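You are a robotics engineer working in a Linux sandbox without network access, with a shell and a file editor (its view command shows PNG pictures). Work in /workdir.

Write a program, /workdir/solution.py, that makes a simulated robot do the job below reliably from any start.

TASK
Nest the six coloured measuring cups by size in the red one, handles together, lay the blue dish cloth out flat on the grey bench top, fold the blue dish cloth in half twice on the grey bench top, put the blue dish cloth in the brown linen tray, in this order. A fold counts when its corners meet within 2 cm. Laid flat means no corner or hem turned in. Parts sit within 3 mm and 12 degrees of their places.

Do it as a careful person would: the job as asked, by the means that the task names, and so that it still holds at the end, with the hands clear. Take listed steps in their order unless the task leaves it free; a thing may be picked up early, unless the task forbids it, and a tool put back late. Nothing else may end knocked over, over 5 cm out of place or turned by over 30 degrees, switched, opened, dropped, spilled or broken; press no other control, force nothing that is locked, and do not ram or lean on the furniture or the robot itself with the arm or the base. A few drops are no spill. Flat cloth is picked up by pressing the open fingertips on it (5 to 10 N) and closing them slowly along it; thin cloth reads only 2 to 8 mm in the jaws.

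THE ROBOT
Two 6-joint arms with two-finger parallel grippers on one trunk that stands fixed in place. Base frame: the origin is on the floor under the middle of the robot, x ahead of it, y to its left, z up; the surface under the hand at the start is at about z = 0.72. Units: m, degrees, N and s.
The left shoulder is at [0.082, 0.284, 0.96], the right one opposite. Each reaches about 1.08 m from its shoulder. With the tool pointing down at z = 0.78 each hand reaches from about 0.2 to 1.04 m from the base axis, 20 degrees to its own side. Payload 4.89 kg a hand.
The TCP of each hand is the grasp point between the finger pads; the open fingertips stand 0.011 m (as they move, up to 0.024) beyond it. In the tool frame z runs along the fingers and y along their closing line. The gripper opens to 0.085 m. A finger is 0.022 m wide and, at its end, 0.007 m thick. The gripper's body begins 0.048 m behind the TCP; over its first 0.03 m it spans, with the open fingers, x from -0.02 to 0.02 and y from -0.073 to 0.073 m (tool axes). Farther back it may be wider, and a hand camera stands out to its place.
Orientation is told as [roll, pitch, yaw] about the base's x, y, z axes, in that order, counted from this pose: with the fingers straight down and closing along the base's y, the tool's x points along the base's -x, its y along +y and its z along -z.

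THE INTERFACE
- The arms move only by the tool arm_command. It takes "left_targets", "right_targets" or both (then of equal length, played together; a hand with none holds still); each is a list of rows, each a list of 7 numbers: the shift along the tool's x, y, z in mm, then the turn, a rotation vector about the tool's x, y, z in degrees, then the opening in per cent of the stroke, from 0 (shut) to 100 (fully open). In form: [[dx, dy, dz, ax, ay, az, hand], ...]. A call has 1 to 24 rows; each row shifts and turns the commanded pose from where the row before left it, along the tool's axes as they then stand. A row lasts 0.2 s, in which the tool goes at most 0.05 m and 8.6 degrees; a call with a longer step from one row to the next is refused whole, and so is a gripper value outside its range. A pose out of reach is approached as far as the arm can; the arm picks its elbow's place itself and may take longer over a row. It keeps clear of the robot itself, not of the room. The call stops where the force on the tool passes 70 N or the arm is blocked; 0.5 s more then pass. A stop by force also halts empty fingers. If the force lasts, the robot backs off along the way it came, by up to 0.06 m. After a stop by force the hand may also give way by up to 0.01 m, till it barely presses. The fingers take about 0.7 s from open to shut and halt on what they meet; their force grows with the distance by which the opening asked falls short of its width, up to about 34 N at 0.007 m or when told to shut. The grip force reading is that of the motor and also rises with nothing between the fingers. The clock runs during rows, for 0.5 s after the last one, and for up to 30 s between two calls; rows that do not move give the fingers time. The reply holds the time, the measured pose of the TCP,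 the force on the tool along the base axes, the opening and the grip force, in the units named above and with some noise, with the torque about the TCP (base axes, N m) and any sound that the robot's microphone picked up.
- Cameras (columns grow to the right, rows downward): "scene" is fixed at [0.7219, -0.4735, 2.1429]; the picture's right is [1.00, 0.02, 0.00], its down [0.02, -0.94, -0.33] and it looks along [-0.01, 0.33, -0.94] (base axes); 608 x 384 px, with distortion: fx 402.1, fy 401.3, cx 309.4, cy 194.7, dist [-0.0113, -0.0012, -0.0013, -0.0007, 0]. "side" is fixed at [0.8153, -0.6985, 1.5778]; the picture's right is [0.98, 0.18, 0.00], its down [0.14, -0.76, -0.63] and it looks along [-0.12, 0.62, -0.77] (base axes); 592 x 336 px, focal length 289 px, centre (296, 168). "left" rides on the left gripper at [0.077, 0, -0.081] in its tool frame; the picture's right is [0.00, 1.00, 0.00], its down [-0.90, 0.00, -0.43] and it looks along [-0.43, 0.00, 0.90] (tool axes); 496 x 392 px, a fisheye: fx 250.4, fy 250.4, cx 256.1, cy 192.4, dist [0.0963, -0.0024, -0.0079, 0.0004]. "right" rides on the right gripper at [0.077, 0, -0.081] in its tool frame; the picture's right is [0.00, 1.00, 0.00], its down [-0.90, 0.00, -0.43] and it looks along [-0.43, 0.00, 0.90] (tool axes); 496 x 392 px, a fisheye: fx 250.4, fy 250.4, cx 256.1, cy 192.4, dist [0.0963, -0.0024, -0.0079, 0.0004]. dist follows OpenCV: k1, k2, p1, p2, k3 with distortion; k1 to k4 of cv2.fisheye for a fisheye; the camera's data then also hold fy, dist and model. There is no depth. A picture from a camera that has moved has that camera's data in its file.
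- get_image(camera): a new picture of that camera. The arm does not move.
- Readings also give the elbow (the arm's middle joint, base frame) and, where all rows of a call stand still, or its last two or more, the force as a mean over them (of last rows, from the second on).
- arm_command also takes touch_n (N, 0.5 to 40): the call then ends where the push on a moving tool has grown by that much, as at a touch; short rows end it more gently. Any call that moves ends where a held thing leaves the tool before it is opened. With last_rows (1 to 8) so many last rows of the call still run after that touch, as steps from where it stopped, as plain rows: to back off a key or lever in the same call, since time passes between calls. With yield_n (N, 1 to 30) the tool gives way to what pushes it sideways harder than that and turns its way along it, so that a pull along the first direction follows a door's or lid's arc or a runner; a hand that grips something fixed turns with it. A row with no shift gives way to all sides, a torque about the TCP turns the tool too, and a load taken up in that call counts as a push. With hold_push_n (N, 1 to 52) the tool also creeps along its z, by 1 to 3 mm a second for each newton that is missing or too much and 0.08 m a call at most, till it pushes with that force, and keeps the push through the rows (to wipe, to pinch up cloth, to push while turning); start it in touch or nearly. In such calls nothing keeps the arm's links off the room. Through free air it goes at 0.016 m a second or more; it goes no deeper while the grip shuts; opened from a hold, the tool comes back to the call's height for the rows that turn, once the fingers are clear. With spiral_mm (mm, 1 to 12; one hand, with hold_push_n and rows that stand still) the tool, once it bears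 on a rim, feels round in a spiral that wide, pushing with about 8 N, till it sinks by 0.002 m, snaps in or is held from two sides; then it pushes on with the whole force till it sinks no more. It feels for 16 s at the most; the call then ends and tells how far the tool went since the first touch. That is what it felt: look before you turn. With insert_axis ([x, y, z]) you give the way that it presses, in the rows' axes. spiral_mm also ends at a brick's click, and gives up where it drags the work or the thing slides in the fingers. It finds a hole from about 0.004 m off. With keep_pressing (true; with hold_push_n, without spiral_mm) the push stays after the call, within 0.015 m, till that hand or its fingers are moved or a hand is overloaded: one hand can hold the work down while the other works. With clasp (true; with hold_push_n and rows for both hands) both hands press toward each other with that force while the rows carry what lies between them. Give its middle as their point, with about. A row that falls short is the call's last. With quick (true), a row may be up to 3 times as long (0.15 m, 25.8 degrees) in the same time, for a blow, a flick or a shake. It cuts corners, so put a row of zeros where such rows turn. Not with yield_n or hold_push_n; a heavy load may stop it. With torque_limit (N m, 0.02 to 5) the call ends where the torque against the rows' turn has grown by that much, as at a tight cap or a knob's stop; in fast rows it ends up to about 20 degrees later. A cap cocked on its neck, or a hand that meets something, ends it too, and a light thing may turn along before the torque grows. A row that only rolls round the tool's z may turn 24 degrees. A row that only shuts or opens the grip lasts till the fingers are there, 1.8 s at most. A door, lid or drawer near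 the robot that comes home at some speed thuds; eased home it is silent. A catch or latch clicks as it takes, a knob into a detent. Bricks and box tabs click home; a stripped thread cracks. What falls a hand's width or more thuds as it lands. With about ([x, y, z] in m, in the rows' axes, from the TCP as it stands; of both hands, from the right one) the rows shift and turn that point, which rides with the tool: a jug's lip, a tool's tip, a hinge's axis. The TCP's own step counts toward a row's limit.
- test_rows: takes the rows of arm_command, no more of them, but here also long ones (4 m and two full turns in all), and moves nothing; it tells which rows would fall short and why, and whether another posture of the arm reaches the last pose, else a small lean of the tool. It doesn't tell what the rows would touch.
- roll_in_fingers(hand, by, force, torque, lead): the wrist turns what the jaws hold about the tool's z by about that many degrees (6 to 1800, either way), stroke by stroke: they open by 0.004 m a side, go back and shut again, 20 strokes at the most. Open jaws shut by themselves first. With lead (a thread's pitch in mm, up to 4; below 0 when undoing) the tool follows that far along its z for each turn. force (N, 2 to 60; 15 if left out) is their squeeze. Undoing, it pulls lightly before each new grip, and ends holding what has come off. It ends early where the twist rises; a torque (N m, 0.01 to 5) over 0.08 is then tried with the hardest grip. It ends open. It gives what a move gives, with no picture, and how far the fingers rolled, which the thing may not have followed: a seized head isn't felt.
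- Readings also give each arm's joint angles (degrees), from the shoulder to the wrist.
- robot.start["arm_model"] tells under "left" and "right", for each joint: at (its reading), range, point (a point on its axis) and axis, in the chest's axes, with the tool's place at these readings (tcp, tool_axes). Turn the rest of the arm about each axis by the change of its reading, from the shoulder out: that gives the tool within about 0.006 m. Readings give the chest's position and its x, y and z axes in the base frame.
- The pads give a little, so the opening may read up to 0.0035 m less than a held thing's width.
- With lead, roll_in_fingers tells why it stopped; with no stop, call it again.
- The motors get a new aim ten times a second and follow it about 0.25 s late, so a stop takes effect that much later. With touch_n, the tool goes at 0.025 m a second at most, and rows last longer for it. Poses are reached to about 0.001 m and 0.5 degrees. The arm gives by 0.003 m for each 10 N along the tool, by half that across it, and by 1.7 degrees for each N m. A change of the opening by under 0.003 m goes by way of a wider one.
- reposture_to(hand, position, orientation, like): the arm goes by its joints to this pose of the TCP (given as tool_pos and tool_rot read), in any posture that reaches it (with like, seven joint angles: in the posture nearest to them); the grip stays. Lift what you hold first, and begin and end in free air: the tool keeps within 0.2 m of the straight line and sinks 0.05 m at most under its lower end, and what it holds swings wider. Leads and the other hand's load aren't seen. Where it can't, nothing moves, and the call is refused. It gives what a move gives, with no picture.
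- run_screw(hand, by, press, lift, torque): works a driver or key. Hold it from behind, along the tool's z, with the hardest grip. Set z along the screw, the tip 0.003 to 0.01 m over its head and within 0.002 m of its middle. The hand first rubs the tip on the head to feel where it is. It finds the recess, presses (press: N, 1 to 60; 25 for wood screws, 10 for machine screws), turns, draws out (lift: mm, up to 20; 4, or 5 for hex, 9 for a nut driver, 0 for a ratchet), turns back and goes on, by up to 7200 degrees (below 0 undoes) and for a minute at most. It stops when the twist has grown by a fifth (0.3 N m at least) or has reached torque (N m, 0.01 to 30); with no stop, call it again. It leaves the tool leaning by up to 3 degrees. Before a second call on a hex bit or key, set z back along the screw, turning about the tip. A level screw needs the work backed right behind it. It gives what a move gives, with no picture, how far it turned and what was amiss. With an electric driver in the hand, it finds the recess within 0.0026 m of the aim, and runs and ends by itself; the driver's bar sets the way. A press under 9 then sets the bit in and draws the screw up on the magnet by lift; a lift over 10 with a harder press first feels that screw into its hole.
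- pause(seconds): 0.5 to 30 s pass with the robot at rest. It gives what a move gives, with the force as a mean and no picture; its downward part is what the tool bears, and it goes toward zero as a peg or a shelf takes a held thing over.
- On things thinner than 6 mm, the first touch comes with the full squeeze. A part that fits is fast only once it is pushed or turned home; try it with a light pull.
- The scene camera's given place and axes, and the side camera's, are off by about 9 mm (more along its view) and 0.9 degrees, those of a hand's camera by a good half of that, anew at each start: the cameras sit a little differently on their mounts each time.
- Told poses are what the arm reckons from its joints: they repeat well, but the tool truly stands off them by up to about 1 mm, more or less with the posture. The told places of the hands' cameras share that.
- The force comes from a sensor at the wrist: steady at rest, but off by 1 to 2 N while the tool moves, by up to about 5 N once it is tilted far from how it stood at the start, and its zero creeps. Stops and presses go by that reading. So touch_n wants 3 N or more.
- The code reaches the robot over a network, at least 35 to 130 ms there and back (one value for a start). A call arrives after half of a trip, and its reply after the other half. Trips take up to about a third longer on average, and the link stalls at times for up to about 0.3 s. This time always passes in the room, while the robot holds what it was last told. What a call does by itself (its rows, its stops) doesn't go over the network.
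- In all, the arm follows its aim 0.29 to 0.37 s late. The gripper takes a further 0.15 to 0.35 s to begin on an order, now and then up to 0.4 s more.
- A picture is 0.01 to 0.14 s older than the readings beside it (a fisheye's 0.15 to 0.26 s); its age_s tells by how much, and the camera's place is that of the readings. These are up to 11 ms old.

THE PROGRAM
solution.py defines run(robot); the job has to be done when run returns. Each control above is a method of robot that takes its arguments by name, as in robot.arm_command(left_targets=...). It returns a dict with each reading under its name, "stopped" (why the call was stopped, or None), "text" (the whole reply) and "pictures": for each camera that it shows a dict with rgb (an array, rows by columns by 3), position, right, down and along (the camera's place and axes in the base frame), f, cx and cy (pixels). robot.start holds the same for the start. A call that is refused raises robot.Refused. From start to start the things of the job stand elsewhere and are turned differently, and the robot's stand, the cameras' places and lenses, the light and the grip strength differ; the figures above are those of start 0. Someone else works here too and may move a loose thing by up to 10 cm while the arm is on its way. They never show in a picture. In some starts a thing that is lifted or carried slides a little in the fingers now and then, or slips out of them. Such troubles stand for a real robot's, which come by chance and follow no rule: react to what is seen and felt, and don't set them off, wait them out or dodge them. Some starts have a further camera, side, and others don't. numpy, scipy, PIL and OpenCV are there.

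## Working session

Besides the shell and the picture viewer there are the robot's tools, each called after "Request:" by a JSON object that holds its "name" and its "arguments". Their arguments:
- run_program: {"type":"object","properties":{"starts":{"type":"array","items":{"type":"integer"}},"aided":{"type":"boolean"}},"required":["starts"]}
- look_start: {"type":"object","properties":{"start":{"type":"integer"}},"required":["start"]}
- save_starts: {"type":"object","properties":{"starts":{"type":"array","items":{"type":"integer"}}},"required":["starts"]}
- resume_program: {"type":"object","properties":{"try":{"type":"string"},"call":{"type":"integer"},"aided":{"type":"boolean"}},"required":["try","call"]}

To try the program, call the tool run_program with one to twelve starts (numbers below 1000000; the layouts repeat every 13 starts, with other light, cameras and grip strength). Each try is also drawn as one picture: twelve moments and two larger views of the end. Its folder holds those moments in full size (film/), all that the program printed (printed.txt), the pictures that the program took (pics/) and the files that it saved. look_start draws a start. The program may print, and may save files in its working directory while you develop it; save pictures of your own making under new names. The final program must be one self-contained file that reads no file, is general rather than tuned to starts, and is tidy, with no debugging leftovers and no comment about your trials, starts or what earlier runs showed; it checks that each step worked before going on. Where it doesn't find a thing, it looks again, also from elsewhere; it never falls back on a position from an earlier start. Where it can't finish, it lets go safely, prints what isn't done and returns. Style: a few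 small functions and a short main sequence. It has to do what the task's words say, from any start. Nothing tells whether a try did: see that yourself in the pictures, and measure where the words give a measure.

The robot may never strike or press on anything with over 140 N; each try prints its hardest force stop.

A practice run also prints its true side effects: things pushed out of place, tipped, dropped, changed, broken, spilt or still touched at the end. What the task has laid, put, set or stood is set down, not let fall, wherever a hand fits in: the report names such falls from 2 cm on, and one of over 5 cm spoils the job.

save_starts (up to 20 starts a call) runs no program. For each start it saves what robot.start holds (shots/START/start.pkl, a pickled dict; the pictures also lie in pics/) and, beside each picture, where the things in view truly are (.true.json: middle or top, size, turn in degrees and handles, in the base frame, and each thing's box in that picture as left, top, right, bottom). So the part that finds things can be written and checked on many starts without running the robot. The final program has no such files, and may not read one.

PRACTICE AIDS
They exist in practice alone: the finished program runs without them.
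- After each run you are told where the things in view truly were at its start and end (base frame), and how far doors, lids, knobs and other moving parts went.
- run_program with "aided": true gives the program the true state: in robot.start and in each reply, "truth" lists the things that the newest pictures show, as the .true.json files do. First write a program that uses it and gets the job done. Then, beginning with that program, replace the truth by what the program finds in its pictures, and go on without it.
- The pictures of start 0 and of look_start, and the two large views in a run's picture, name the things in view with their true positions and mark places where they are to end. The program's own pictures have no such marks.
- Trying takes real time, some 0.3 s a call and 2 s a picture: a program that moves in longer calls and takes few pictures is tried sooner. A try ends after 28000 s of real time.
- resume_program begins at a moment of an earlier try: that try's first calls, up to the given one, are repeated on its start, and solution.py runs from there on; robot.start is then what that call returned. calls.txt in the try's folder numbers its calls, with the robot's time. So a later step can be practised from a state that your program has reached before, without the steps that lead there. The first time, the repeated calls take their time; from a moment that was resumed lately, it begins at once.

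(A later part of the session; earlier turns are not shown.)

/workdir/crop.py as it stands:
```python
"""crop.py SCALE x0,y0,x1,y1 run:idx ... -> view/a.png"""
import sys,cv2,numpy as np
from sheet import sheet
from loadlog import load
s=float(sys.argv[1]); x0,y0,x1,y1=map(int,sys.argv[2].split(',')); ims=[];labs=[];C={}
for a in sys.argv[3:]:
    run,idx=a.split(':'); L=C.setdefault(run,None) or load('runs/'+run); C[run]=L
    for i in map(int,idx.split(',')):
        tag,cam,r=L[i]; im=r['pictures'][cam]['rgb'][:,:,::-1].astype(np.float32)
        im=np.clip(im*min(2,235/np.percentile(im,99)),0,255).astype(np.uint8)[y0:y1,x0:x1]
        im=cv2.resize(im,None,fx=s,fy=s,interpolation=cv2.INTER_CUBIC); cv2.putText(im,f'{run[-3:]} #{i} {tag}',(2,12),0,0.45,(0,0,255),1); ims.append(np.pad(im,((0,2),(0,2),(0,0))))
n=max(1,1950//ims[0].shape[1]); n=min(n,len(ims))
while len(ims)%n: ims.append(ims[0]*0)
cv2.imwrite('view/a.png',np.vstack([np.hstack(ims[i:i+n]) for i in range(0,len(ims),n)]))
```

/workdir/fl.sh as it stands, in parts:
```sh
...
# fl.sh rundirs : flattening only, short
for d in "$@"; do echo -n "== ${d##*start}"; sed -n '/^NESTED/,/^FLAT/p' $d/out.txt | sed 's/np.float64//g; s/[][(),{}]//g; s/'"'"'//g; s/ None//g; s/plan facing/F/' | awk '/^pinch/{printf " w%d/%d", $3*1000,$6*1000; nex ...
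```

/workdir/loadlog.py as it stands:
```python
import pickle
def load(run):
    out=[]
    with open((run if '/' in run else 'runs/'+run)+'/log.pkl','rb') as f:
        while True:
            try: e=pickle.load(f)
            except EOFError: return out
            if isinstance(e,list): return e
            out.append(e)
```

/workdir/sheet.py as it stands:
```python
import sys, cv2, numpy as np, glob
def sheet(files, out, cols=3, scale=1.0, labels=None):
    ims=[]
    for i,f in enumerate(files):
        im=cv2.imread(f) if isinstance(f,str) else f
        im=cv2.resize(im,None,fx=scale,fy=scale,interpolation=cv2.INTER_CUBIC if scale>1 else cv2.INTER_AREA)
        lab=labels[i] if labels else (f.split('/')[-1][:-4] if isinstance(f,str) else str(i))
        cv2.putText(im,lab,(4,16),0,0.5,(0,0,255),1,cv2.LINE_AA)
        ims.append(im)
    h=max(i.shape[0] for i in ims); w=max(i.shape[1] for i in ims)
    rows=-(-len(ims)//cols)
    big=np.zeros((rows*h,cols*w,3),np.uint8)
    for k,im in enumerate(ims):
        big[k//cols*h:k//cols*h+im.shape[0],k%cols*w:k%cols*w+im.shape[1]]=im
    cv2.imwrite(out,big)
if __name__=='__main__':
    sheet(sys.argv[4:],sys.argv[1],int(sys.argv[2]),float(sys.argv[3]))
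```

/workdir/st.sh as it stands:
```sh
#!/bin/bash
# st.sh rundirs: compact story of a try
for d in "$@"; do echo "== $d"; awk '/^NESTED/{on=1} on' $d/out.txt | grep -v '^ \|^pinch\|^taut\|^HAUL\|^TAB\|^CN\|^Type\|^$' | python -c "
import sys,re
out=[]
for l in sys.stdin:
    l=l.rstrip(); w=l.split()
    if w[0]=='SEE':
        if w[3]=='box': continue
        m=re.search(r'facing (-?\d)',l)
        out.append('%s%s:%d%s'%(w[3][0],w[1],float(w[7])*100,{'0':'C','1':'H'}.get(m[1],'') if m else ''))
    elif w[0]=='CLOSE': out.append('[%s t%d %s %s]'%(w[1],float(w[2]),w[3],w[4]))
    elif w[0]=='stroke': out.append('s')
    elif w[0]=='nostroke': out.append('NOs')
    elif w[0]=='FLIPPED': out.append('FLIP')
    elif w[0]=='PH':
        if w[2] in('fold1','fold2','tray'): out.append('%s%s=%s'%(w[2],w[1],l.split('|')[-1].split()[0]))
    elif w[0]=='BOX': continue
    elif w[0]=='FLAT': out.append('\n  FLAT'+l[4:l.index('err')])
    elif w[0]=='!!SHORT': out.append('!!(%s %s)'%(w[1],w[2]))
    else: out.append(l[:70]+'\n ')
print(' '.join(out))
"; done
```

Request:
{"name": "run_program", "arguments": {"starts": [219,220,221,222,223,224,225,226,227,228,229,230], "aided": true}}

```text
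start 219: the program ran to its end; ended at 1019 s after 405 calls; force stops 0; side effects: none; picture: runs/052_start219/film.png
truly, at the start (base frame, m): orange nesting cup middle [0.85, 0.443, 0.756], turned -9.0 degrees; yellow nesting cup middle [0.588, 0.375, 0.76], turned 86.0 degrees; green nesting cup middle [0.863, 0.166, 0.76], turned -91.0 degrees; blue nesting cup middle [0.716, 0.415, 0.76], turned 83.0 degrees; purple nesting cup middle [0.624, 0.184, 0.76], turned -179.0 degrees; blue dish cloth middle [0.716, -0.066, 0.742], its own corners [[0.662, -0.059, 0.721], [0.678, -0.152, 0.721], [0.703, -0.136, 0.722], [0.819, 0.02, 0.721]], 22% lying open; grey bench top top [0.889, -0.04, 0.72], turned -90.0 degrees; linen tray top [0.87, -0.423, 0.725], turned -121.0 degrees; brown linen tray middle [0.87, -0.423, 0.735], turned -121.0 degrees; red nesting cup middle [0.775, 0.245, 0.76], turned 90.0 degrees; drying board middle [0.744, 0.295, 0.726], turned -90.0 degrees
truly, at the end (base frame, m): orange nesting cup middle [0.775, 0.247, 0.764], turned 90.0 degrees; yellow nesting cup middle [0.775, 0.248, 0.768], turned 90.0 degrees; green nesting cup middle [0.775, 0.251, 0.772], turned 89.0 degrees; blue nesting cup middle [0.775, 0.253, 0.776], turned 90.0 degrees; purple nesting cup middle [0.775, 0.255, 0.78], turned 90.0 degrees; blue dish cloth middle [0.826, -0.047, 0.725], its own corners [[0.856, 0.077, 0.722], [0.925, -0.201, 0.723], [0.672, -0.209, 0.722], [0.658, 0.069, 0.723]], 77% lying open; grey bench top top [0.889, -0.04, 0.72], turned -90.0 degrees; linen tray top [0.87, -0.423, 0.725], turned -121.0 degrees; drying board middle [0.744, 0.295, 0.726], turned -90.0 degrees; red nesting cup middle [0.775, 0.245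, 0.76], turned 90.0 degrees; brown linen tray middle [0.87, -0.423, 0.735], turned -121.0 degrees
truly, parts that move: door lever turns from 0 (shut) to 40 (open) degrees: -0 at the start, -0 to -0 on the way, -0 at the end
Once more, since the folded cloth is out of shape.
Stopped, since time. Not done: lay the cloth out flat, fold it twice, put it in the tray.

start 220: the program ran to its end; ended at 1025 s after 460 calls; force stops 0; side effects: none; picture: runs/052_start220/film.png
truly, at the start (base frame, m): orange nesting cup middle [0.727, 0.342, 0.76], turned -90.0 degrees; yellow nesting cup middle [0.491, 0.425, 0.76], turned 95.0 degrees; green nesting cup middle [0.876, 0.231, 0.738], turned -14.0 degrees; blue nesting cup middle [0.623, 0.336, 0.76], turned -90.0 degrees; purple nesting cup middle [0.511, 0.265, 0.76], turned 161.0 degrees; blue dish cloth middle [0.609, -0.072, 0.744], its own corners [[0.556, -0.075, 0.721], [0.601, -0.155, 0.721], [0.615, -0.127, 0.721], [0.649, 0.063, 0.721]], 22% lying open; grey bench top top [0.789, -0.04, 0.72], turned -90.0 degrees; linen tray top [0.727, -0.394, 0.725], turned -124.0 degrees; red nesting cup middle [0.675, 0.245, 0.76], turned 90.0 degrees; drying board middle [0.644, 0.295, 0.726], turned -90.0 degrees
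truly, at the end (base frame, m): orange nesting cup middle [0.675, 0.247, 0.764], turned 89.0 degrees; yellow nesting cup middle [0.674, 0.249, 0.768], turned 90.0 degrees; green nesting cup middle [0.674, 0.251, 0.772], turned 90.0 degrees; blue nesting cup middle [0.675, 0.252, 0.776], turned 90.0 degrees; purple nesting cup middle [0.675, 0.255, 0.78], turned 90.0 degrees; blue dish cloth middle [0.582, -0.036, 0.721], its own corners [[0.42, -0.115, 0.715], [0.746, -0.115, 0.722], [0.744, -0.121, 0.721], [0.42, -0.115, 0.71]], 51% lying open; grey bench top top [0.789, -0.04, 0.72], turned -90.0 degrees; linen tray top [0.727, -0.394, 0.725], turned -124.0 degrees; drying board middle [0.644, 0.295, 0.726], turned -90.0 degrees; red nesting cup middle [0.675, 0.245, 0.76], turned 90.0 degrees; brown linen tray middle [0.727, -0.394, 0.735], turned -124.0 degrees; door lever middle [0.339, 0.772, 1.021], turned to -0.0 degrees (shut 0.0, open 40.0)
truly, parts that move: door lever turns from 0 (shut) to 40 (open) degrees: -0 at the start, -0 to -0 on the way, -0 at the end
Once more, since the cloth can't be brought over the bench's edge.
Once more, since the cloth can't be brought over the bench's edge.
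Stopped, since time. Not done: lay the cloth out flat, fold it twice, put it in the tray.

start 221: the program ran to its end; ended at 1075 s after 426 calls; force stops 0; side effects: none; picture: runs/052_start221/film.png
truly, at the start (base frame, m): orange nesting cup middle [0.797, 0.457, 0.748], turned 177.0 degrees; yellow nesting cup middle [0.599, 0.431, 0.758], turned -48.0 degrees; green nesting cup middle [0.904, 0.325, 0.76], turned 19.0 degrees; blue nesting cup middle [0.723, 0.336, 0.76], turned -90.0 degrees; purple nesting cup middle [0.671, 0.255, 0.76], turned 90.0 degrees; blue dish cloth middle [0.705, -0.099, 0.743], its own corners [[0.649, -0.088, 0.721], [0.642, -0.199, 0.721], [0.696, -0.16, 0.721], [0.766, 0.028, 0.721]], 22% lying open; grey bench top top [0.889, -0.04, 0.72], turned -90.0 degrees; linen tray top [0.818, -0.374, 0.725], turned -75.0 degrees; red nesting cup middle [0.775, 0.245, 0.76], turned 90.0 degrees; drying board middle [0.744, 0.295, 0.726], turned -90.0 degrees; brown linen tray middle [0.818, -0.374, 0.735], turned -75.0 degrees
truly, at the end (base frame, m): orange nesting cup middle [0.775, 0.248, 0.764], turned 90.0 degrees; yellow nesting cup middle [0.775, 0.25, 0.768], turned 90.0 degrees; green nesting cup middle [0.775, 0.252, 0.772], turned 90.0 degrees; blue nesting cup middle [0.775, 0.255, 0.776], turned 90.0 degrees; purple nesting cup middle [0.776, 0.258, 0.78], turned 89.0 degrees; blue dish cloth middle [0.688, -0.034, 0.722], its own corners [[0.525, -0.112, 0.719], [0.848, -0.119, 0.726], [0.846, -0.119, 0.724], [0.525, -0.112, 0.717]], 50% lying open; grey bench top top [0.889, -0.04, 0.72], turned -90.0 degrees; linen tray top [0.818, -0.374, 0.725], turned -75.0 degrees; drying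 board middle [0.744, 0.295, 0.726], turned -90.0 degrees; door lever middle [0.439, 0.772, 1.021], turned to -0.0 degrees (shut 0.0, open 40.0); red nesting cup middle [0.775, 0.245, 0.76], turned 90.0 degrees; brown linen tray middle [0.818, -0.374, 0.735], turned -75.0 degrees
truly, parts that move: door lever turns from 0 (shut) to 40 (open) degrees: -0 at the start, -0 to -0 on the way, -0 at the end
Once more, since the cloth can't be brought over the bench's edge.
Stopped, since time. Not done: lay the cloth out flat, fold it twice, put it in the tray.

start 222: the program ran to its end; ended at 1039 s after 410 calls; force stops 0; side effects: none; picture: runs/052_start222/film.png
truly, at the start (base frame, m): orange nesting cup middle [0.764, 0.463, 0.75], turned 46.0 degrees; yellow nesting cup middle [0.519, 0.34, 0.76], turned -90.0 degrees; green nesting cup middle [0.827, 0.186, 0.76], turned -31.0 degrees; blue nesting cup middle [0.623, 0.336, 0.76], turned -90.0 degrees; purple nesting cup middle [0.571, 0.255, 0.76], turned 90.0 degrees; blue dish cloth middle [0.612, -0.096, 0.741], its own corners [[0.55, -0.092, 0.721], [0.564, -0.186, 0.721], [0.636, -0.17, 0.721], [0.697, 0.012, 0.721]], 22% lying open; grey bench top top [0.789, -0.04, 0.72], turned -90.0 degrees; linen tray top [0.718, -0.419, 0.725], turned -90.0 degrees; red nesting cup middle [0.675, 0.245, 0.76], turned 90.0 degrees; drying board middle [0.644, 0.295, 0.726], turned -90.0 degrees; brown linen tray middle [0.718, -0.419, 0.735], turned -90.0 degrees
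truly, at the end (base frame, m): orange nesting cup middle [0.675, 0.248, 0.764], turned 90.0 degrees; yellow nesting cup middle [0.675, 0.25, 0.768], turned 90.0 degrees; green nesting cup middle [0.675, 0.252, 0.772], turned 90.0 degrees; blue nesting cup middle [0.675, 0.254, 0.776], turned 90.0 degrees; purple nesting cup middle [0.675, 0.256, 0.78], turned 90.0 degrees; blue dish cloth middle [0.652, -0.065, 0.722], its own corners [[0.818, -0.233, 0.721], [0.8, 0.083, 0.721], [0.487, 0.106, 0.721], [0.491, -0.224, 0.729]], 100% lying open; grey bench top top [0.789, -0.04, 0.72], turned -90.0 degrees; linen tray top [0.718, -0.419, 0.725], turned -90.0 degrees; drying board middle [0.644, 0.295, 0.726], turned -90.0 degrees; brown linen tray middle [0.718, -0.419, 0.735], turned -90.0 degrees; red nesting cup middle [0.675, 0.245, 0.76], turned 90.0 degrees
Once more, since the folded cloth is out of shape.
Stopped, since time. Not done: lay the cloth out flat, fold it twice, put it in the tray.

start 223: the program ran to its end; ended at 1014 s after 424 calls; force stops 0; side effects: none; picture: runs/052_start223/film.png
truly, at the start (base frame, m): orange nesting cup middle [0.727, 0.442, 0.76], turned -90.0 degrees; yellow nesting cup middle [0.491, 0.374, 0.76], turned -71.0 degrees; green nesting cup middle [0.808, 0.251, 0.748], turned 16.0 degrees; blue nesting cup middle [0.623, 0.436, 0.76], turned -90.0 degrees; purple nesting cup middle [0.522, 0.221, 0.748], turned -130.0 degrees; blue dish cloth middle [0.646, -0.014, 0.74], its own corners [[0.592, -0.044, 0.721], [0.643, -0.118, 0.721], [0.68, -0.081, 0.721], [0.668, 0.14, 0.721]], 23% lying open; grey bench top top [0.789, 0.06, 0.72], turned -90.0 degrees; linen tray top [0.749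, -0.273, 0.725], turned -67.0 degrees; drying board middle [0.644, 0.395, 0.726], turned -90.0 degrees; red nesting cup middle [0.675, 0.345, 0.76], turned 90.0 degrees; brown linen tray middle [0.749, -0.273, 0.735], turned -67.0 degrees
truly, at the end (base frame, m): orange nesting cup middle [0.676, 0.346, 0.764], turned 90.0 degrees; yellow nesting cup middle [0.675, 0.349, 0.768], turned 89.0 degrees; green nesting cup middle [0.675, 0.351, 0.772], turned 90.0 degrees; blue nesting cup middle [0.674, 0.353, 0.776], turned 89.0 degrees; purple nesting cup middle [0.675, 0.356, 0.78], turned 89.0 degrees; blue dish cloth middle [0.639, 0.079, 0.722], its own corners [[0.804, -0.089, 0.721], [0.807, 0.24, 0.721], [0.473, 0.247, 0.725], [0.475, -0.085, 0.721]], 98% lying open; grey bench top top [0.789, 0.06, 0.72], turned -90.0 degrees; linen tray top [0.748, -0.273, 0.725], turned -67.0 degrees; red nesting cup middle [0.675, 0.345, 0.76], turned 90.0 degrees; drying board middle [0.644, 0.395, 0.726], turned -90.0 degrees; brown linen tray middle [0.748, -0.273, 0.735], turned -67.0 degrees
Once more, since the folded cloth is out of shape.
Stopped, since time. Not done: lay the cloth out flat, fold it twice, put it in the tray.

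start 224: the program ran to its end; ended at 939 s after 406 calls; force stops 0; side effects: none; picture: runs/052_start224/film.png
truly, at the start (base frame, m): orange nesting cup middle [0.777, 0.392, 0.76], turned -90.0 degrees; yellow nesting cup middle [0.557, 0.446, 0.76], turned 18.0 degrees; green nesting cup middle [0.87, 0.181, 0.748], turned -15.0 degrees; blue nesting cup middle [0.673, 0.386, 0.76], turned -90.0 degrees; purple nesting cup middle [0.605, 0.278, 0.76], turned 2.0 degrees; blue dish cloth middle [0.627, -0.032, 0.74], its own corners [[0.583, -0.053, 0.721], [0.633, -0.136, 0.721], [0.658, -0.094, 0.722], [0.652, 0.131, 0.723]], 24% lying open; grey bench top top [0.839, 0.01, 0.72], turned -90.0 degrees; linen tray top [0.717, -0.298, 0.725], turned -85.0 degrees; red nesting cup middle [0.725, 0.295, 0.76], turned 90.0 degrees; brown linen tray middle [0.717, -0.298, 0.735], turned -85.0 degrees; drying board middle [0.694, 0.345, 0.726], turned -90.0 degrees
truly, at the end (base frame, m): orange nesting cup middle [0.726, 0.299, 0.764], turned 90.0 degrees; yellow nesting cup middle [0.726, 0.301, 0.768], turned 90.0 degrees; green nesting cup middle [0.727, 0.302, 0.772], turned 90.0 degrees; blue nesting cup middle [0.727, 0.304, 0.776], turned 90.0 degrees; purple nesting cup middle [0.727, 0.308, 0.78], turned 91.0 degrees; blue dish cloth middle [0.725, -0.299, 0.731], its own corners [[0.805, -0.375, 0.733], [0.808, -0.375, 0.727], [0.81, -0.371, 0.726], [0.798, -0.375, 0.734]], 25% lying open; grey bench top top [0.839, 0.01, 0.72], turned -90.0 degrees; linen tray top [0.717, -0.298, 0.725], turned -85.0 degrees; drying board middle [0.694, 0.346, 0.726], turned -90.0 degrees; red nesting cup middle [0.725, 0.297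, 0.76], turned 90.0 degrees; brown linen tray middle [0.717, -0.298, 0.735], turned -85.0 degrees

start 225: the program ran to its end; ended at 484 s after 239 calls; force stops 0; side effects: none; picture: runs/052_start225/film.png
truly, at the start (base frame, m): orange nesting cup middle [0.889, 0.425, 0.76], turned 139.0 degrees; yellow nesting cup middle [0.608, 0.478, 0.747], turned 95.0 degrees; green nesting cup middle [0.946, 0.225, 0.748], turned -94.0 degrees; blue nesting cup middle [0.722, 0.42, 0.76], turned 100.0 degrees; purple nesting cup middle [0.671, 0.255, 0.76], turned 90.0 degrees; blue dish cloth middle [0.816, -0.108, 0.741], its own corners [[0.771, -0.133, 0.721], [0.848, -0.199, 0.721], [0.855, -0.168, 0.724], [0.787, 0.044, 0.721]], 23% lying open; grey bench top top [0.889, -0.04, 0.72], turned -90.0 degrees; linen tray top [0.884, -0.346, 0.725], turned -101.0 degrees; brown linen tray middle [0.884, -0.346, 0.735], turned -101.0 degrees; drying board middle [0.744, 0.295, 0.726], turned -90.0 degrees; red nesting cup middle [0.775, 0.245, 0.76], turned 90.0 degrees; door lever middle [0.439, 0.772, 1.021], turned to -0.0 degrees (shut 0.0, open 40.0)
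truly, at the end (base frame, m): orange nesting cup middle [0.775, 0.246, 0.764], turned 90.0 degrees; yellow nesting cup middle [0.774, 0.248, 0.768], turned 90.0 degrees; green nesting cup middle [0.775, 0.249, 0.772], turned 90.0 degrees; blue nesting cup middle [0.775, 0.25, 0.776], turned 90.0 degrees; purple nesting cup middle [0.775, 0.252, 0.78], turned 90.0 degrees; blue dish cloth middle [0.882, -0.344, 0.732], its own corners [[0.926, -0.442, 0.732], [0.929, -0.441, 0.732], [0.928, -0.448, 0.729], [0.932, -0.445, 0.726]], 25% lying open; grey bench top top [0.889, -0.04, 0.72], turned -90.0 degrees; linen tray top [0.884, -0.346, 0.725], turned -101.0 degrees; drying board middle [0.744, 0.295, 0.726], turned -90.0 degrees; door lever middle [0.439, 0.772, 1.021], turned to -0.0 degrees (shut 0.0, open 40.0); red nesting cup middle [0.775, 0.245, 0.76], turned 90.0 degrees
truly, parts that move: door lever turns from 0 (shut) to 40 (open) degrees: -0 at the start, -0 to -0 on the way, -0 at the end

start 226: the program ran to its end; ended at 593 s after 277 calls; force stops 0; side effects: none; picture: runs/052_start226/film.png
truly, at the start (base frame, m): orange nesting cup middle [0.862, 0.414, 0.76], turned 3.0 degrees; yellow nesting cup middle [0.605, 0.402, 0.76], turned -27.0 degrees; green nesting cup middle [0.915, 0.224, 0.76], turned -33.0 degrees; blue nesting cup middle [0.723, 0.336, 0.76], turned -90.0 degrees; purple nesting cup middle [0.615, 0.231, 0.76], turned 102.0 degrees; blue dish cloth middle [0.709, -0.074, 0.743], its own corners [[0.656, -0.065, 0.721], [0.662, -0.158, 0.721], [0.694, -0.155, 0.721], [0.805, 0.047, 0.721]], 23% lying open; grey bench top top [0.889, -0.04, 0.72], turned -90.0 degrees; linen tray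 top [0.832, -0.434, 0.725], turned -128.0 degrees; red nesting cup middle [0.775, 0.245, 0.76], turned 90.0 degrees; drying board middle [0.744, 0.295, 0.726], turned -90.0 degrees
truly, at the end (base frame, m): orange nesting cup middle [0.777, 0.247, 0.764], turned 89.0 degrees; yellow nesting cup middle [0.777, 0.249, 0.768], turned 91.0 degrees; green nesting cup middle [0.777, 0.25, 0.772], turned 90.0 degrees; blue nesting cup middle [0.777, 0.252, 0.776], turned 90.0 degrees; purple nesting cup middle [0.777, 0.256, 0.78], turned 89.0 degrees; blue dish cloth middle [0.826, -0.428, 0.733], its own corners [[0.83, -0.537, 0.728], [0.818, -0.526, 0.737], [0.833, -0.539, 0.726], [0.823, -0.538, 0.727]], 24% lying open; grey bench top top [0.889, -0.04, 0.72], turned -90.0 degrees; linen tray top [0.832, -0.434, 0.725], turned -128.0 degrees; drying board middle [0.744, 0.295, 0.726], turned -90.0 degrees; door lever middle [0.439, 0.772, 1.021], turned to -0.0 degrees (shut 0.0, open 40.0); red nesting cup middle [0.775, 0.245, 0.76], turned 90.0 degrees; brown linen tray middle [0.832, -0.434, 0.735], turned -128.0 degrees
truly, parts that move: door lever turns from 0 (shut) to 40 (open) degrees: -0 at the start, -0 to -0 on the way, -0 at the end

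start 227: the program ran to its end; ended at 780 s after 392 calls; force stops 0; side effects: none; picture: runs/052_start227/film.png
truly, at the start (base frame, m): orange nesting cup middle [0.682, 0.491, 0.76], turned 75.0 degrees; yellow nesting cup middle [0.459, 0.408, 0.76], turned -128.0 degrees; green nesting cup middle [0.78, 0.254, 0.76], turned 40.0 degrees; blue nesting cup middle [0.573, 0.386, 0.76], turned -90.0 degrees; purple nesting cup middle [0.506, 0.228, 0.76], turned -131.0 degrees; blue dish cloth middle [0.64, -0.016, 0.744], its own corners [[0.579, -0.019, 0.721], [0.61, -0.12, 0.721], [0.645, -0.099, 0.721], [0.682, 0.144, 0.725]], 22% lying open; grey bench top top [0.739, 0.01, 0.72], turned -90.0 degrees; linen tray top [0.591, -0.346, 0.725], turned -65.0 degrees; drying board middle [0.594, 0.345, 0.726], turned -90.0 degrees; red nesting cup middle [0.625, 0.295, 0.76], turned 90.0 degrees; brown linen tray middle [0.591, -0.346, 0.735], turned -65.0 degrees
truly, at the end (base frame, m): orange nesting cup middle [0.625, 0.297, 0.764], turned 90.0 degrees; yellow nesting cup middle [0.625, 0.299, 0.768], turned 89.0 degrees; green nesting cup middle [0.625, 0.3, 0.772], turned 90.0 degrees; blue nesting cup middle [0.625, 0.302, 0.776], turned 90.0 degrees; purple nesting cup middle [0.625, 0.304, 0.78], turned 89.0 degrees; blue dish cloth middle [0.6, -0.342, 0.732], its own corners [[0.693, -0.387, 0.731], [0.697, -0.389, 0.727], [0.719, -0.375, 0.726], [0.686, -0.387, 0.733]], 26% lying open; grey bench top top [0.739, 0.01, 0.72], turned -90.0 degrees; linen tray top [0.591, -0.346, 0.725], turned -65.0 degrees; brown linen tray middle [0.591, -0.346, 0.735], turned -65.0 degrees; drying board middle [0.594, 0.345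, 0.726], turned -90.0 degrees; red nesting cup middle [0.625, 0.295, 0.76], turned 90.0 degrees
Once more, since the cloth can't be brought over the bench's edge.

start 228: the program ran to its end; ended at 1025 s after 470 calls; force stops 0; side effects: none; picture: runs/052_start228/film.png
truly, at the start (base frame, m): orange nesting cup middle [0.677, 0.392, 0.76], turned -90.0 degrees; yellow nesting cup middle [0.452, 0.46, 0.76], turned 100.0 degrees; green nesting cup middle [0.812, 0.194, 0.738], turned -33.0 degrees; blue nesting cup middle [0.573, 0.386, 0.76], turned -90.0 degrees; purple nesting cup middle [0.515, 0.234, 0.748], turned 96.0 degrees; blue dish cloth middle [0.659, -0.074, 0.746], its own corners [[0.61, -0.081, 0.721], [0.637, -0.179, 0.721], [0.691, -0.15, 0.721], [0.715, 0.044, 0.721]], 20% lying open; grey bench top top [0.739, 0.01, 0.72], turned -90.0 degrees; linen tray top [0.712, -0.358, 0.725], turned -105.0 degrees; red nesting cup middle [0.625, 0.295, 0.76], turned 90.0 degrees; drying board middle [0.594, 0.345, 0.726], turned -90.0 degrees; brown linen tray middle [0.712, -0.358, 0.735], turned -105.0 degrees
truly, at the end (base frame, m): orange nesting cup middle [0.625, 0.297, 0.764], turned 90.0 degrees; yellow nesting cup middle [0.625, 0.298, 0.768], turned 90.0 degrees; green nesting cup middle [0.625, 0.299, 0.772], turned 90.0 degrees; blue nesting cup middle [0.625, 0.3, 0.776], turned 90.0 degrees; purple nesting cup middle [0.625, 0.303, 0.78], turned 90.0 degrees; blue dish cloth middle [0.718, -0.365, 0.731], its own corners [[0.766, -0.465, 0.733], [0.777, -0.454, 0.726], [0.769, -0.46, 0.736], [0.782, -0.454, 0.728]], 26% lying open; grey bench top top [0.739, 0.01, 0.72], turned -90.0 degrees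; linen tray top [0.712, -0.358, 0.725], turned -105.0 degrees; drying board middle [0.594, 0.345, 0.726], turned -90.0 degrees; red nesting cup middle [0.625, 0.295, 0.76], turned 90.0 degrees; brown linen tray middle [0.712, -0.358, 0.735], turned -105.0 degrees
truly, parts that move: door lever turns from 0 (shut) to 40 (open) degrees: -0 at the start, -0 to -0 on the way, -0 at the end
Stopped, since time. Not done: put it in the tray.

start 229: the program ran to its end; ended at 1077 s after 508 calls; force stops 0; side effects: none; picture: runs/052_start229/film.png
truly, at the start (base frame, m): orange nesting cup middle [0.727, 0.342, 0.76], turned -90.0 degrees; yellow nesting cup middle [0.509, 0.376, 0.76], turned -108.0 degrees; green nesting cup middle [0.874, 0.315, 0.748], turned -17.0 degrees; blue nesting cup middle [0.623, 0.336, 0.76], turned -90.0 degrees; purple nesting cup middle [0.552, 0.186, 0.76], turned 148.0 degrees; blue dish cloth middle [0.712, -0.09, 0.744], its own corners [[0.659, -0.12, 0.721], [0.708, -0.211, 0.721], [0.734, -0.145, 0.721], [0.715, 0.06, 0.721]], 23% lying open; grey bench top top [0.789, -0.04, 0.72], turned -90.0 degrees; linen tray top [0.728, -0.39, 0.725], turned -75.0 degrees; drying board middle [0.644, 0.295, 0.726], turned -90.0 degrees; red nesting cup middle [0.675, 0.245, 0.76], turned 90.0 degrees; brown linen tray middle [0.728, -0.39, 0.735], turned -75.0 degrees
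truly, at the end (base frame, m): orange nesting cup middle [0.674, 0.249, 0.764], turned 90.0 degrees; yellow nesting cup middle [0.674, 0.25, 0.768], turned 90.0 degrees; green nesting cup middle [0.674, 0.251, 0.772], turned 90.0 degrees; blue nesting cup middle [0.674, 0.253, 0.776], turned 90.0 degrees; purple nesting cup middle [0.674, 0.256, 0.78], turned 90.0 degrees; blue dish cloth middle [0.586, -0.041, 0.722], its own corners [[0.423, -0.118, 0.717], [0.743, -0.125, 0.721], [0.745, -0.128, 0.722], [0.422, -0.119, 0.718]], 50% lying open; grey bench top top [0.789, -0.04, 0.72], turned -90.0 degrees; linen tray top [0.728, -0.39, 0.725], turned -75.0 degrees; drying board middle [0.644, 0.295, 0.726], turned -90.0 degrees; red nesting cup middle [0.674, 0.246, 0.76], turned 90.0 degrees; brown linen tray middle [0.728, -0.39, 0.735], turned -75.0 degrees; door lever middle [0.339, 0.772, 1.021], turned to -0.0 degrees (shut 0.0, open 40.0)
truly, parts that move: door lever turns from 0 (shut) to 40 (open) degrees: -0 at the start, -0 to -0 on the way, -0 at the end
Once more, since the cloth can't be brought over the bench's edge.
Once more, since the cloth can't be brought over the bench's edge.
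Once more, since the cloth can't be brought over the bench's edge.
Stopped, since time. Not done: lay the cloth out flat, fold it twice, put it in the tray.

start 230: the program ran to its end; ended at 1067 s after 451 calls; force stops 0; side effects: none; picture: runs/052_start230/film.png
truly, at the start (base frame, m): orange nesting cup middle [0.761, 0.472, 0.75], turned 44.0 degrees; yellow nesting cup middle [0.505, 0.433, 0.76], turned 84.0 degrees; green nesting cup middle [0.873, 0.241, 0.748], turned 22.0 degrees; blue nesting cup middle [0.623, 0.336, 0.76], turned -90.0 degrees; purple nesting cup middle [0.53, 0.255, 0.76], turned 104.0 degrees; blue dish cloth middle [0.726, -0.073, 0.745], its own corners [[0.673, -0.088, 0.721], [0.732, -0.165, 0.721], [0.756, -0.129, 0.721], [0.743, 0.065, 0.721]], 21% lying open; grey bench top top [0.789, -0.04, 0.72], turned -90.0 degrees; linen tray top [0.648, -0.357, 0.725], turned -79.0 degrees; brown linen tray middle [0.648, -0.357, 0.735], turned -79.0 degrees; drying board middle [0.644, 0.295, 0.726], turned -90.0 degrees; red nesting cup middle [0.675, 0.245, 0.76], turned 90.0 degrees
truly, at the end (base frame, m): orange nesting cup middle [0.675, 0.247, 0.764], turned 90.0 degrees; yellow nesting cup middle [0.675, 0.249, 0.768], turned 90.0 degrees; green nesting cup middle [0.676, 0.25, 0.772], turned 90.0 degrees; blue nesting cup middle [0.676, 0.252, 0.776], turned 90.0 degrees; purple nesting cup middle [0.677, 0.255, 0.78], turned 89.0 degrees; blue dish cloth middle [0.651, -0.032, 0.723], its own corners [[0.73, 0.133, 0.734], [0.722, 0.128, 0.729], [0.731, -0.199, 0.721], [0.709, -0.18, 0.744]], 50% lying open; grey bench top top [0.789, -0.04, 0.72], turned -90.0 degrees; linen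 tray top [0.648, -0.357, 0.725], turned -79.0 degrees; brown linen tray middle [0.648, -0.357, 0.735], turned -79.0 degrees; drying board middle [0.644, 0.295, 0.726], turned -90.0 degrees; red nesting cup middle [0.675, 0.245, 0.76], turned 90.0 degrees; door lever middle [0.339, 0.772, 1.021], turned to -0.0 degrees (shut 0.0, open 40.0)
truly, parts that move: door lever turns from 0 (shut) to 40 (open) degrees: -0 at the start, -0 to -0 on the way, -0 at the end
Once more, since the folded cloth is out of shape.
Stopped, since time. Not done: fold it twice, put it in the tray.
```

```bash
cd /workdir; ./st.sh runs/052_start2*
```

```text
== runs/052_start219
NESTED 178.1
  p0:18H p1:28H p2:27H p3:29H p4:30H p5:38H p6:32H p7:24H p8:41H p9:63H p10:82C p11:92C o12:95 [#50 t639 bwwb ok] 
  FLAT [322, 336, 335, 330] 0.734  fold1#68=17 fold2#77=19 SPOILT the folded cloth is out of shape 853.9
  tray#81=53 INTRAY [0.018, 0.009]
  p16:15 FETCH 863.5
  p17:26H p18:56H p19:51H
== runs/052_start220
NESTED 186.6
  p0:19H p1:50H p2:84C o3:96 [#34 t316 bwwb c14,c14] s s o4:95 [#39 t355 bwwb c16,c16] FLIP o5:97 [#45 t427 bwwb ok] 
  FLAT [337, 337, 333, 332] 0.726  fold1#59=8 SPOILT the cloth can't be brought over the bench's edge 592.0
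  p7:47H p8:51C p9:51C o10:96 [#76 t722 wbbw t10] s o11:96 [#81 t748 wbbw t9] FLIP o12:97 [#87 t822 wbbw t8] s o13:96 [#92 t852 wbbw t7] 
  FLAT [337, 336, 334, 331] 0.728  fold1#106=6 SPOILT the cloth can't be brought over the bench's edge 1017.9
 
== runs/052_start221
NESTED 172.2
  p0:18H p1:43H p2:64H p3:64H p4:64H p5:73C p6:75C !!(left 392.1) !!(right 392.1) p7:75C !!(left 425.8) !!(right 425.8) p8:31H p9:17H p10:21H p11:24H p12:32H p13:30H p14:22H p15:33H p16:40H !!(left 782.5) !!(right 782.5) p17:40H p18:79C o19:94 [#57 t874 wbbw c16,c16] s s o20:94 [#62 t911 wbbw ok] 
  FLAT [329, 336, 327, 326] 0.731  fold1#76=2 SPOILT the cloth can't be brought over the bench's edge 1067.8
 
== runs/052_start222
NESTED 153.6
  p0:19H p1:49H p2:82C p3:91C o4:96 [#30 t299 bwwb ok] 
  FLAT [336, 333, 335, 335] 0.728  fold1#44=3 fold2#53=8 SPOILT the folded cloth is out of shape 486.3
  tray#57=219 INTRAY [0.05, 0.032]
  p8:29 FETCH 494.4
  p9:34H p10:62H p11:74C p12:85C o13:94 [#66 t676 bbww t13] s p14:31H p15:31H p16:31H p17:32H !!(left 810.8) !!(right 810.8) p18:32H p19:38H p20:37H p21:39H p22:35H p23:79C
== runs/052_start223
NESTED 173.0
  p0:20H p1:45H p2:80C o3:94 [#30 t294 bwwb t18] s o4:94 [#35 t322 bwwb ok] 
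  FLAT [333, 328, 324, 330] 0.738  fold1#49=4 fold2#58=11 SPOILT the folded cloth is out of shape 507.0
  tray#62=110 INTRAY [0.041, 0.014]
  p8:19H p9:25H p10:23H p11:27H p12:25H p13:39H p14:29H p15:36H p16:61C p17:77C o18:95 [#80 t893 wbbw t12] s o19:95 [#85 t919 wbbw t11] FLIP o20:96 [#91 t989 wbbw c12,c12] s s
== runs/052_start224
NESTED 162.7
  p0:19H p1:36H p2:42H p3:69H p4:71H p5:78C p6:87C p7:90H o8:85 [#35 t463 wbbw c29,c29,c38,c38,c36,c36,c23,c23,c17,c17,c11,c11,t13,t8] s s s s s s s s s s s s s s o9:95 [#40 t620 wbbw t11] s o10:95 [#45 t646 wbbw t11] FLIP o11:96 [#51 t718 wbbw t11] s o12:96 [#56 t744 wbbw ok] 
  FLAT [333, 330, 331, 328] 0.733  fold1#70=4 fold2#79=11 tray#83=15 INTRAY [0.008, 0.002]
 
== runs/052_start225
NESTED 142.4
  p0:19H p1:58H p2:81C p3:92C o4:96 [#31 t295 wwbb ok] 
  FLAT [335, 335, 332, 333] 0.726  fold1#45=5 fold2#54=9 tray#58=9 INTRAY [0.002, 0.009]
 
== runs/052_start226
NESTED 153.7
  p0:20H p1:41H p2:69C p3:83C p4:90C o5:88 [#31 t330 ww-b c23,c23,c11,c11,c16,c16,c29,c29,c57,c57,c22,c22,t31,t7] FLIP o6:96 [#37 t399 bbww ok] 
  FLAT [335, 334, 329, 333] 0.726  fold1#51=9 fold2#60=20 tray#64=23 INTRAY [-0.006, 0.004]
 
== runs/052_start227
NESTED 211.7
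  p0:18H p1:60C o2:94 [#34 t291 bwwb ok] 
  FLAT [329, 333, 331, 326] 0.733  fold1#52=3 SPOILT the cloth can't be brought over the bench's edge 465.0
  p4:47H p5:46C o6:94 [#67 t549 wbbw ok] 
  FLAT [326, 327, 332, 334] 0.732  fold1#81=4 fold2#96=15 tray#100=36 INTRAY [0.015, 0.006]
 
== runs/052_start228
NESTED 175.8
  p0:18H p1:34H p2:63H p3:73H p4:82C o5:81 [#40 t367 bbww c49,c49,c53,c53,c45,c45,c43,c43,c33,c33,t12] FLIP o6:86 [#46 t436 wwbb c32,c32,c32,c32,c105,c105,c32,c32,c33,c33] FLIP o7:87 [#52 t505 bbww c31,c31,c31,c31,c49,c49,c31,c31,c31,c31] FLIP o8:86 [#58 t573 wwbb c30,c30,c29,c29,c17,c17,c30,c30,c31,c31] s s s s s s s s s s o9:96 [#63 t681 wwbb c12,c12] s s o10:96 [#68 t716 wwbb c18,c18] p11:96C o12:94 [#74 t765 wwbb c106,c106] FLIP o13:97 [#80 t835 bbww ok] 
  FLAT [337, 338, 332, 337] 0.727  fold1#94=13 fold2#103=16 tray#106=21 INTRAY [-0.196, 0.316]
 
== runs/052_start229
NESTED 205.0
  p0:18H p1:45H p2:71H p3:84C o4:96 [#39 t361 wbbw ok] 
  FLAT [334, 334, 335, 335] 0.728  fold1#53=3 SPOILT the cloth can't be brought over the bench's edge 520.9
  p6:46H p7:48C p8:48C o9:95 [#70 t643 bwwb ok] 
  FLAT [328, 332, 331, 334] 0.729  fold1#88=5 SPOILT the cloth can't be brought over the bench's edge 824.8
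  p11:47H p12:46C o13:96 [#103 t912 wbbw ok] 
  FLAT [332, 328, 332, 333] 0.729  fold1#117=3 SPOILT the cloth can't be brought over the bench's edge 1070.2
 
== runs/052_start230
NESTED 152.7
  p0:16H p1:50H p2:84C o3:95 [#32 t273 bwwb t16] s o4:95 [#37 t301 bwwb ok] 
  FLAT [332, 332, 331, 336] 0.736  fold1#51=3 fold2#64=12 SPOILT the folded cloth is out of shape 516.9
  tray#68=61 INTRAY [0.02, 0.011]
  p8:21H p9:25H p10:28H p11:30H !!(left 651.4) !!(right 651.4) p12:30H !!(left 678.4) !!(right 678.4) p13:29H p14:25H p15:17H p16:19H p17:34H p18:33H p19:40H p20:86C p21:89C o22:95 [#93 t1000 bbww ok] 
  FLAT [333, 319, 333, 329] 0.731  fold1#106=37
```

```bash
cd /workdir; for s in 219 222 223 224 225 226 227 228 230; do echo == $s; grep -E '^PH.*(fold2|hang|laidT|tray)|^TAB T' runs/052_start$s/out.txt | sed 's/np.float64//g' | cut -c1-130; done
```

```text
== 219
PH #77 fold2    -2   -2  16 |    0   -2   1 |   -2    1  20 |    4    3  15 | 19 [39.6, 40.5] 0.74 800.5
TAB T True [39.6, 4.1] 825.2
PH #78 hang     10   -6   9 |  -33   32   2 |   21  -22  74 |    1   -4  61 | 105 [39.6, 3.6] 0.925 829.1
PH #80 laidT     0   10   6 |  -20   15   8 |    7  -11  41 |   15  -12  37 | 53 [39.6, 3.6] 0.761 843.9
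PH #81 tray     -5    8   6 |  -25    2   8 |   11   -7  41 |   19   -3  37 | 53 [39.6, 40.0] 0.761 853.9
== 222
PH #53 fold2     2   -1   3 |    2   -2   1 |   -5    0   5 |   -1    2   4 | 8 [39.8, 40.2] 0.737 435.0
TAB T True [39.8, 11.3] 459.2
PH #54 hang      9  -11   1 |  -36   29  17 |    8  -16  63 |   18   -3  15 | 78 [39.8, 10.5] 0.93 463.1
PH #56 laidT   -79  115   1 |   18  -77  33 |  -19  -94   6 |   80   56   1 | 217 [39.8, 9.0] 0.784 477.1
PH #57 tray    -79  115   1 |   19  -77  32 |  -19  -94   6 |   79   56   1 | 219 [39.8, 39.8] 0.783 486.3
== 223
PH #58 fold2     3   -1   3 |    4   -2   1 |   -5    2   6 |    0    1   4 | 11 [40.3, 39.6] 0.737 457.9
TAB T True [40.3, 13.3] 481.7
PH #59 hang     -3   -8  21 |  -11    0  18 |    9    5  69 |    5    4  57 | 55 [40.3, 13.3] 0.928 485.6
PH #61 laidT   -20   33   6 |  -18   49   9 |   16  -54   6 |   23  -28   7 | 109 [40.3, 13.3] 0.775 498.4
PH #62 tray     -6   39   6 |    1   53   9 |   -6  -57   6 |   11  -36   7 | 110 [40.3, 40.3] 0.775 507.0
== 224
PH #79 fold2     3   -1   3 |    2    0   1 |   -6    1   9 |   -1    0   8 | 11 [40.3, 40.0] 0.737 883.3
TAB T True [40.3, 6.7] 908.0
PH #80 hang    -16   -7  64 |  -34   15  49 |   28   -6  72 |   21   -2  60 | 69 [40.3, 6.4] 0.933 911.9
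PH #82 laidT     2   -2   7 |    4    3   6 |   -7   -1  14 |    0   -1  13 | 14 [40.3, 5.3] 0.758 924.8
PH #83 tray      3   -1   7 |    5    3   6 |   -7    0  14 |    0   -1  13 | 15 [40.3, 40.0] 0.759 934.0
== 225
PH #54 fold2     2   -2   3 |    2   -1   1 |   -3    2   8 |   -3    2   6 | 9 [39.9, 40.3] 0.747 429.0
TAB T True [39.9, 6.3] 451.5
PH #55 hang      2    2  54 |  -11   -4  50 |    7   -2  66 |    3    4  60 | 24 [39.9, 5.9] 0.933 455.4
PH #57 laidT    -1   -4   9 |    3   -1   6 |   -3    2  12 |    0    3  12 | 9 [39.9, 5.6] 0.76 469.2
PH #58 tray      0   -4   9 |    3    0   6 |   -3    1  12 |    0    3  12 | 9 [39.9, 40.3] 0.76 478.9
== 226
PH #60 fold2     1   -1   3 |    2   -1   1 |  -10   -1  13 |    7    4   3 | 20 [39.9, 40.3] 0.742 535.3
TAB T True [39.9, 5.7] 559.3
PH #61 hang     -3   -1  57 |   -4    0  49 |   10   -1  74 |   -2    1  55 | 29 [39.9, 5.3] 0.938 563.2
PH #63 laidT    -3   -3   7 |    7   -4   6 |   -8    9  17 |    3   -2   8 | 23 [39.9, 4.2] 0.775 578.0
PH #64 tray     -1   -4   7 |    8    1   6 |  -12    2  17 |    4    1   8 | 23 [39.9, 40.3] 0.758 588.1
== 227
PH #96 fold2     2   -3   2 |    5   -1   1 |   -7    2   8 |    0    3   7 | 15 [40.5, 40.0] 0.736 727.7
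TAB T True [40.5, 8.8] 751.2
PH #97 hang      2    0  51 |  -18   -6  27 |   10    6  65 |    4    1  55 | 49 [40.5, 4.0] 0.933 755.2
PH #99 laidT    -2   -5   7 |   20   10   6 |  -13   -3  12 |   -5   -3  11 | 36 [40.5, 4.4] 0.756 767.5
PH #100 tray     -3   -3   7 |   22    0   6 |  -13    3  13 |   -6    0  11 | 36 [40.5, 40.7] 0.755 776.1
== 228
PH #103 fold2     0    1   9 |    2   -3   1 |   -5   -1  15 |    4    4  10 | 16 [40.3, 40.3] 0.74 970.7
TAB T True [40.3, 6.1] 994.7
PH #104 hang     -2    2  53 |  -13    0  49 |   14   -5  66 |    2    2  54 | 32 [40.3, 5.8] 0.935 998.6
PH #106 laidT    -9   -7  13 |    3    5   6 |   -4   -2  16 |    9    4   8 | 21 [40.3, 5.0] 0.757 1013.1
PH #106 tray     -7   -9  13 |    2    5   6 |   -3   -2  16 |    8    6   8 | 21 [40.3, 40.7] 0.757 1019.0
== 230
PH #64 fold2     3   -1   2 |    5    1   1 |   -6    0   6 |   -1    1   4 | 12 [40.0, 40.0] 0.736 467.8
TAB T True [40.0, 5.2] 491.6
PH #65 hang      2   -6  48 |  -16    2  40 |    8    2  71 |    7    2  64 | 39 [40.0, 4.0] 0.935 495.4
PH #67 laidT    20  -14   6 |  -39   -4   6 |    9    7   8 |   12   11   8 | 60 [40.0, 4.0] 0.762 507.9
PH #68 tray     17  -17   6 |  -40    3   6 |   10    5   9 |   14    9   8 | 61 [40.0, 40.0] 0.773 516.9
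```

```bash
cd /workdir; for s in 220 221 229; do echo == $s; awk '/^PH.*fold1/{on=1} on{print} /^SPOILT/{if(on)exit}' runs/052_start$s/out.txt | cut -c1-150; done
```

```text
== 220
PH #59 fold1     0    2   2 |   -3   -1   8 | 8 [40.4, 39.6] 0.73 495.0
CN #60 corner [ 0.743 -0.126] yaw -4.1 fit 0.98 err [[-1, -1], [1, -1]]
CN #61 corner [ 0.411 -0.104] yaw -3.2 fit 0.99 err [[-1, -2], [-4, 1]]
CN #62 corner [ 0.744 -0.126] yaw -3.3 fit 0.98 err [[-1, -1], [1, -1]]
CN #63 corner [ 0.417 -0.114] yaw -0.3 fit 0.99 err [[0, -2], [-3, 0]]
CN #64 corner [ 0.744 -0.126] yaw -3.2 fit 0.98 err [[-1, -1], [1, -1]]
CN #65 corner [ 0.418 -0.115] yaw -0.3 fit 0.99 err [[0, -3], [-2, 0]]
CN #66 corner [ 0.744 -0.126] yaw -3.3 fit 0.98 err [[-1, -1], [1, -1]]
CN #67 corner [ 0.419 -0.116] yaw 0.4 fit 0.98 err [[0, -5], [-2, -1]]
CN #68 corner [ 0.744 -0.126] yaw -3.3 fit 0.98 err [[-1, -1], [1, -1]]
CN #69 corner [ 0.419 -0.115] yaw 0.7 fit 0.99 err [[0, -4], [-1, 0]]
SPOILT the cloth can't be brought over the bench's edge 592.0
== 221
PH #76 fold1     0    2   1 |   -1   -1   2 | 2 [40.0, 40.5] 0.733 976.5
CN #77 corner [ 0.844 -0.12 ] yaw -2.9 fit 0.99 err [[-3, -1], [-2, -1]]
CN #78 corner [ 0.514 -0.101] yaw -3.2 fit 0.96 err [[-5, 0], [-6, 0]]
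CN #79 corner [ 0.845 -0.119] yaw -2.6 fit 0.99 err [[-2, 0], [-1, 0]]
CN #80 corner [ 0.518 -0.112] yaw 0.0 fit 0.96 err [[-5, -2], [-5, -1]]
CN #81 corner [ 0.845 -0.119] yaw -2.3 fit 0.99 err [[-2, 0], [-1, 0]]
CN #82 corner [ 0.519 -0.113] yaw 0.7 fit 0.97 err [[-5, -2], [-5, -1]]
CN #83 corner [ 0.845 -0.12 ] yaw -2.4 fit 0.99 err [[-2, -1], [-1, -1]]
CN #84 corner [ 0.519 -0.113] yaw 0.7 fit 0.96 err [[-5, -1], [-5, -1]]
CN #85 corner [ 0.845 -0.12 ] yaw -2.3 fit 0.99 err [[-2, -1], [-1, -1]]
CN #86 corner [ 0.52  -0.114] yaw 1.2 fit 0.97 err [[-5, -1], [-5, -1]]
SPOILT the cloth can't be brought over the bench's edge 1067.8
== 229
PH #53 fold1    -1    0   2 |    2    2   2 | 3 [40.3, 39.7] 0.73 425.9
CN #54 corner [ 0.744 -0.128] yaw -5.1 fit 0.99 err [[-3, -2], [-2, 0]]
CN #55 corner [ 0.412 -0.107] yaw -3.6 fit 0.99 err [[-5, 1], [-5, -1]]
CN #56 corner [ 0.744 -0.128] yaw -4.3 fit 0.99 err [[-3, -2], [-3, -1]]
CN #57 corner [ 0.416 -0.119] yaw -0.1 fit 0.99 err [[-5, 0], [-4, -2]]
CN #58 corner [ 0.745 -0.128] yaw -4.0 fit 0.99 err [[-3, -2], [-2, -1]]
CN #59 corner [ 0.417 -0.119] yaw 0.0 fit 0.99 err [[-4, -1], [-4, -2]]
CN #60 corner [ 0.745 -0.128] yaw -4.0 fit 0.99 err [[-3, -2], [-2, -1]]
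CN #61 corner [ 0.417 -0.119] yaw 0.0 fit 0.99 err [[-4, -1], [-4, -2]]
CN #62 corner [ 0.745 -0.128] yaw -4.1 fit 0.99 err [[-3, -2], [-2, -1]]
CN #63 corner [ 0.417 -0.119] yaw 0.2 fit 0.99 err [[-4, -1], [-4, -2]]
SPOILT the cloth can't be brought over the bench's edge 520.9
```

```bash
cd /workdir; python crop.py 1.25 130,20,380,300 052_start219:78 052_start222:54 052_start223:59 052_start227:97 052_start230:65 052_start224:80 052_start225:55 052_start226:61 052_start228:104; for s in 219 222 223 224 225 226 227 228 230; do grep -E '^BENCH' runs/052_start$s/out.txt | sed 's/.*(.err/err/'; grep -E '^BOX' runs/052_start$s/out.txt | tail -n +2 | cut -c1-70 | head -3; done
```

```text
err', np.float64(-0.002), [-0.007, 0.005, 0.0], np.float64(0.006))
BOX box [0.756, -0.046] yaw 1.6 depth 0.146 width 0.170 filled 0.96 [[
BOX box [0.886, -0.423] yaw -26.6 depth 0.112 width 0.165 filled 0.90 
err', np.float64(0.002), [-0.004, 0.003, 0.0], np.float64(0.002))
BOX box [0.648, -0.064] yaw -3.2 depth 0.146 width 0.169 filled 0.96 [
BOX box [0.768, -0.388] yaw -15.6 depth 0.195 width 0.248 filled 0.68 
err', np.float64(-0.001), [-0.006, 0.003, 0.0], np.float64(0.004))
BOX box [0.651, 0.078] yaw -4.1 depth 0.146 width 0.171 filled 0.95 [[
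BOX box [0.777, -0.244] yaw 23.2 depth 0.187 width 0.157 filled 0.76 [
err', np.float64(-0.001), [-0.004, 0.001, 0.0], np.float64(0.002))
BOX box [0.7, 0.025] yaw -1.7 depth 0.164 width 0.170 filled 0.95 [[0.
BOX box [0.724, -0.296] yaw 2.3 depth 0.161 width 0.170 filled 0.92 [[
err', np.float64(-0.0), [-0.005, 0.006, 0.0], np.float64(0.006))
BOX box [0.757, -0.011] yaw -2.0 depth 0.167 width 0.168 filled 0.96 [
BOX box [0.886, -0.336] yaw -17.2 depth 0.163 width 0.171 filled 0.91 
err', np.float64(-0.002), [0.0, -0.004, 0.0], np.float64(0.002))
BOX box [0.754, -0.055] yaw -1.4 depth 0.167 width 0.162 filled 0.90 [
BOX box [0.829, -0.429] yaw -43.7 depth 0.158 width 0.166 filled 0.90 
err', np.float64(0.001), [-0.0, 0.001, 0.0], np.float64(0.002))
BOX box [0.605, 0.003] yaw -0.7 depth 0.168 width 0.328 filled 0.97 [[
BOX box [0.611, 0.01] yaw -2.9 depth 0.163 width 0.171 filled 0.96 [[0
BOX box [0.601, -0.336] yaw 24.3 depth 0.165 width 0.170 filled 0.93 [
err', np.float64(0.001), [-0.002, 0.001, 0.0], np.float64(0.0))
BOX box [0.605, -0.001] yaw -2.3 depth 0.169 width 0.151 filled 0.95 [
BOX box [0.605, -0.001] yaw -2.3 depth 0.169 width 0.151 filled 0.95 [
err', np.float64(-0.0), [-0.002, 0.002, 0.0], np.float64(0.002))
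BOX box [0.66, -0.029] yaw -2.0 depth 0.163 width 0.170 filled 0.88 [[
BOX box [0.665, -0.342] yaw 10.5 depth 0.166 width 0.176 filled 0.82 [
BOX box [0.682, -0.023] yaw -1.2 depth 0.324 width 0.332 filled 0.98 [
```

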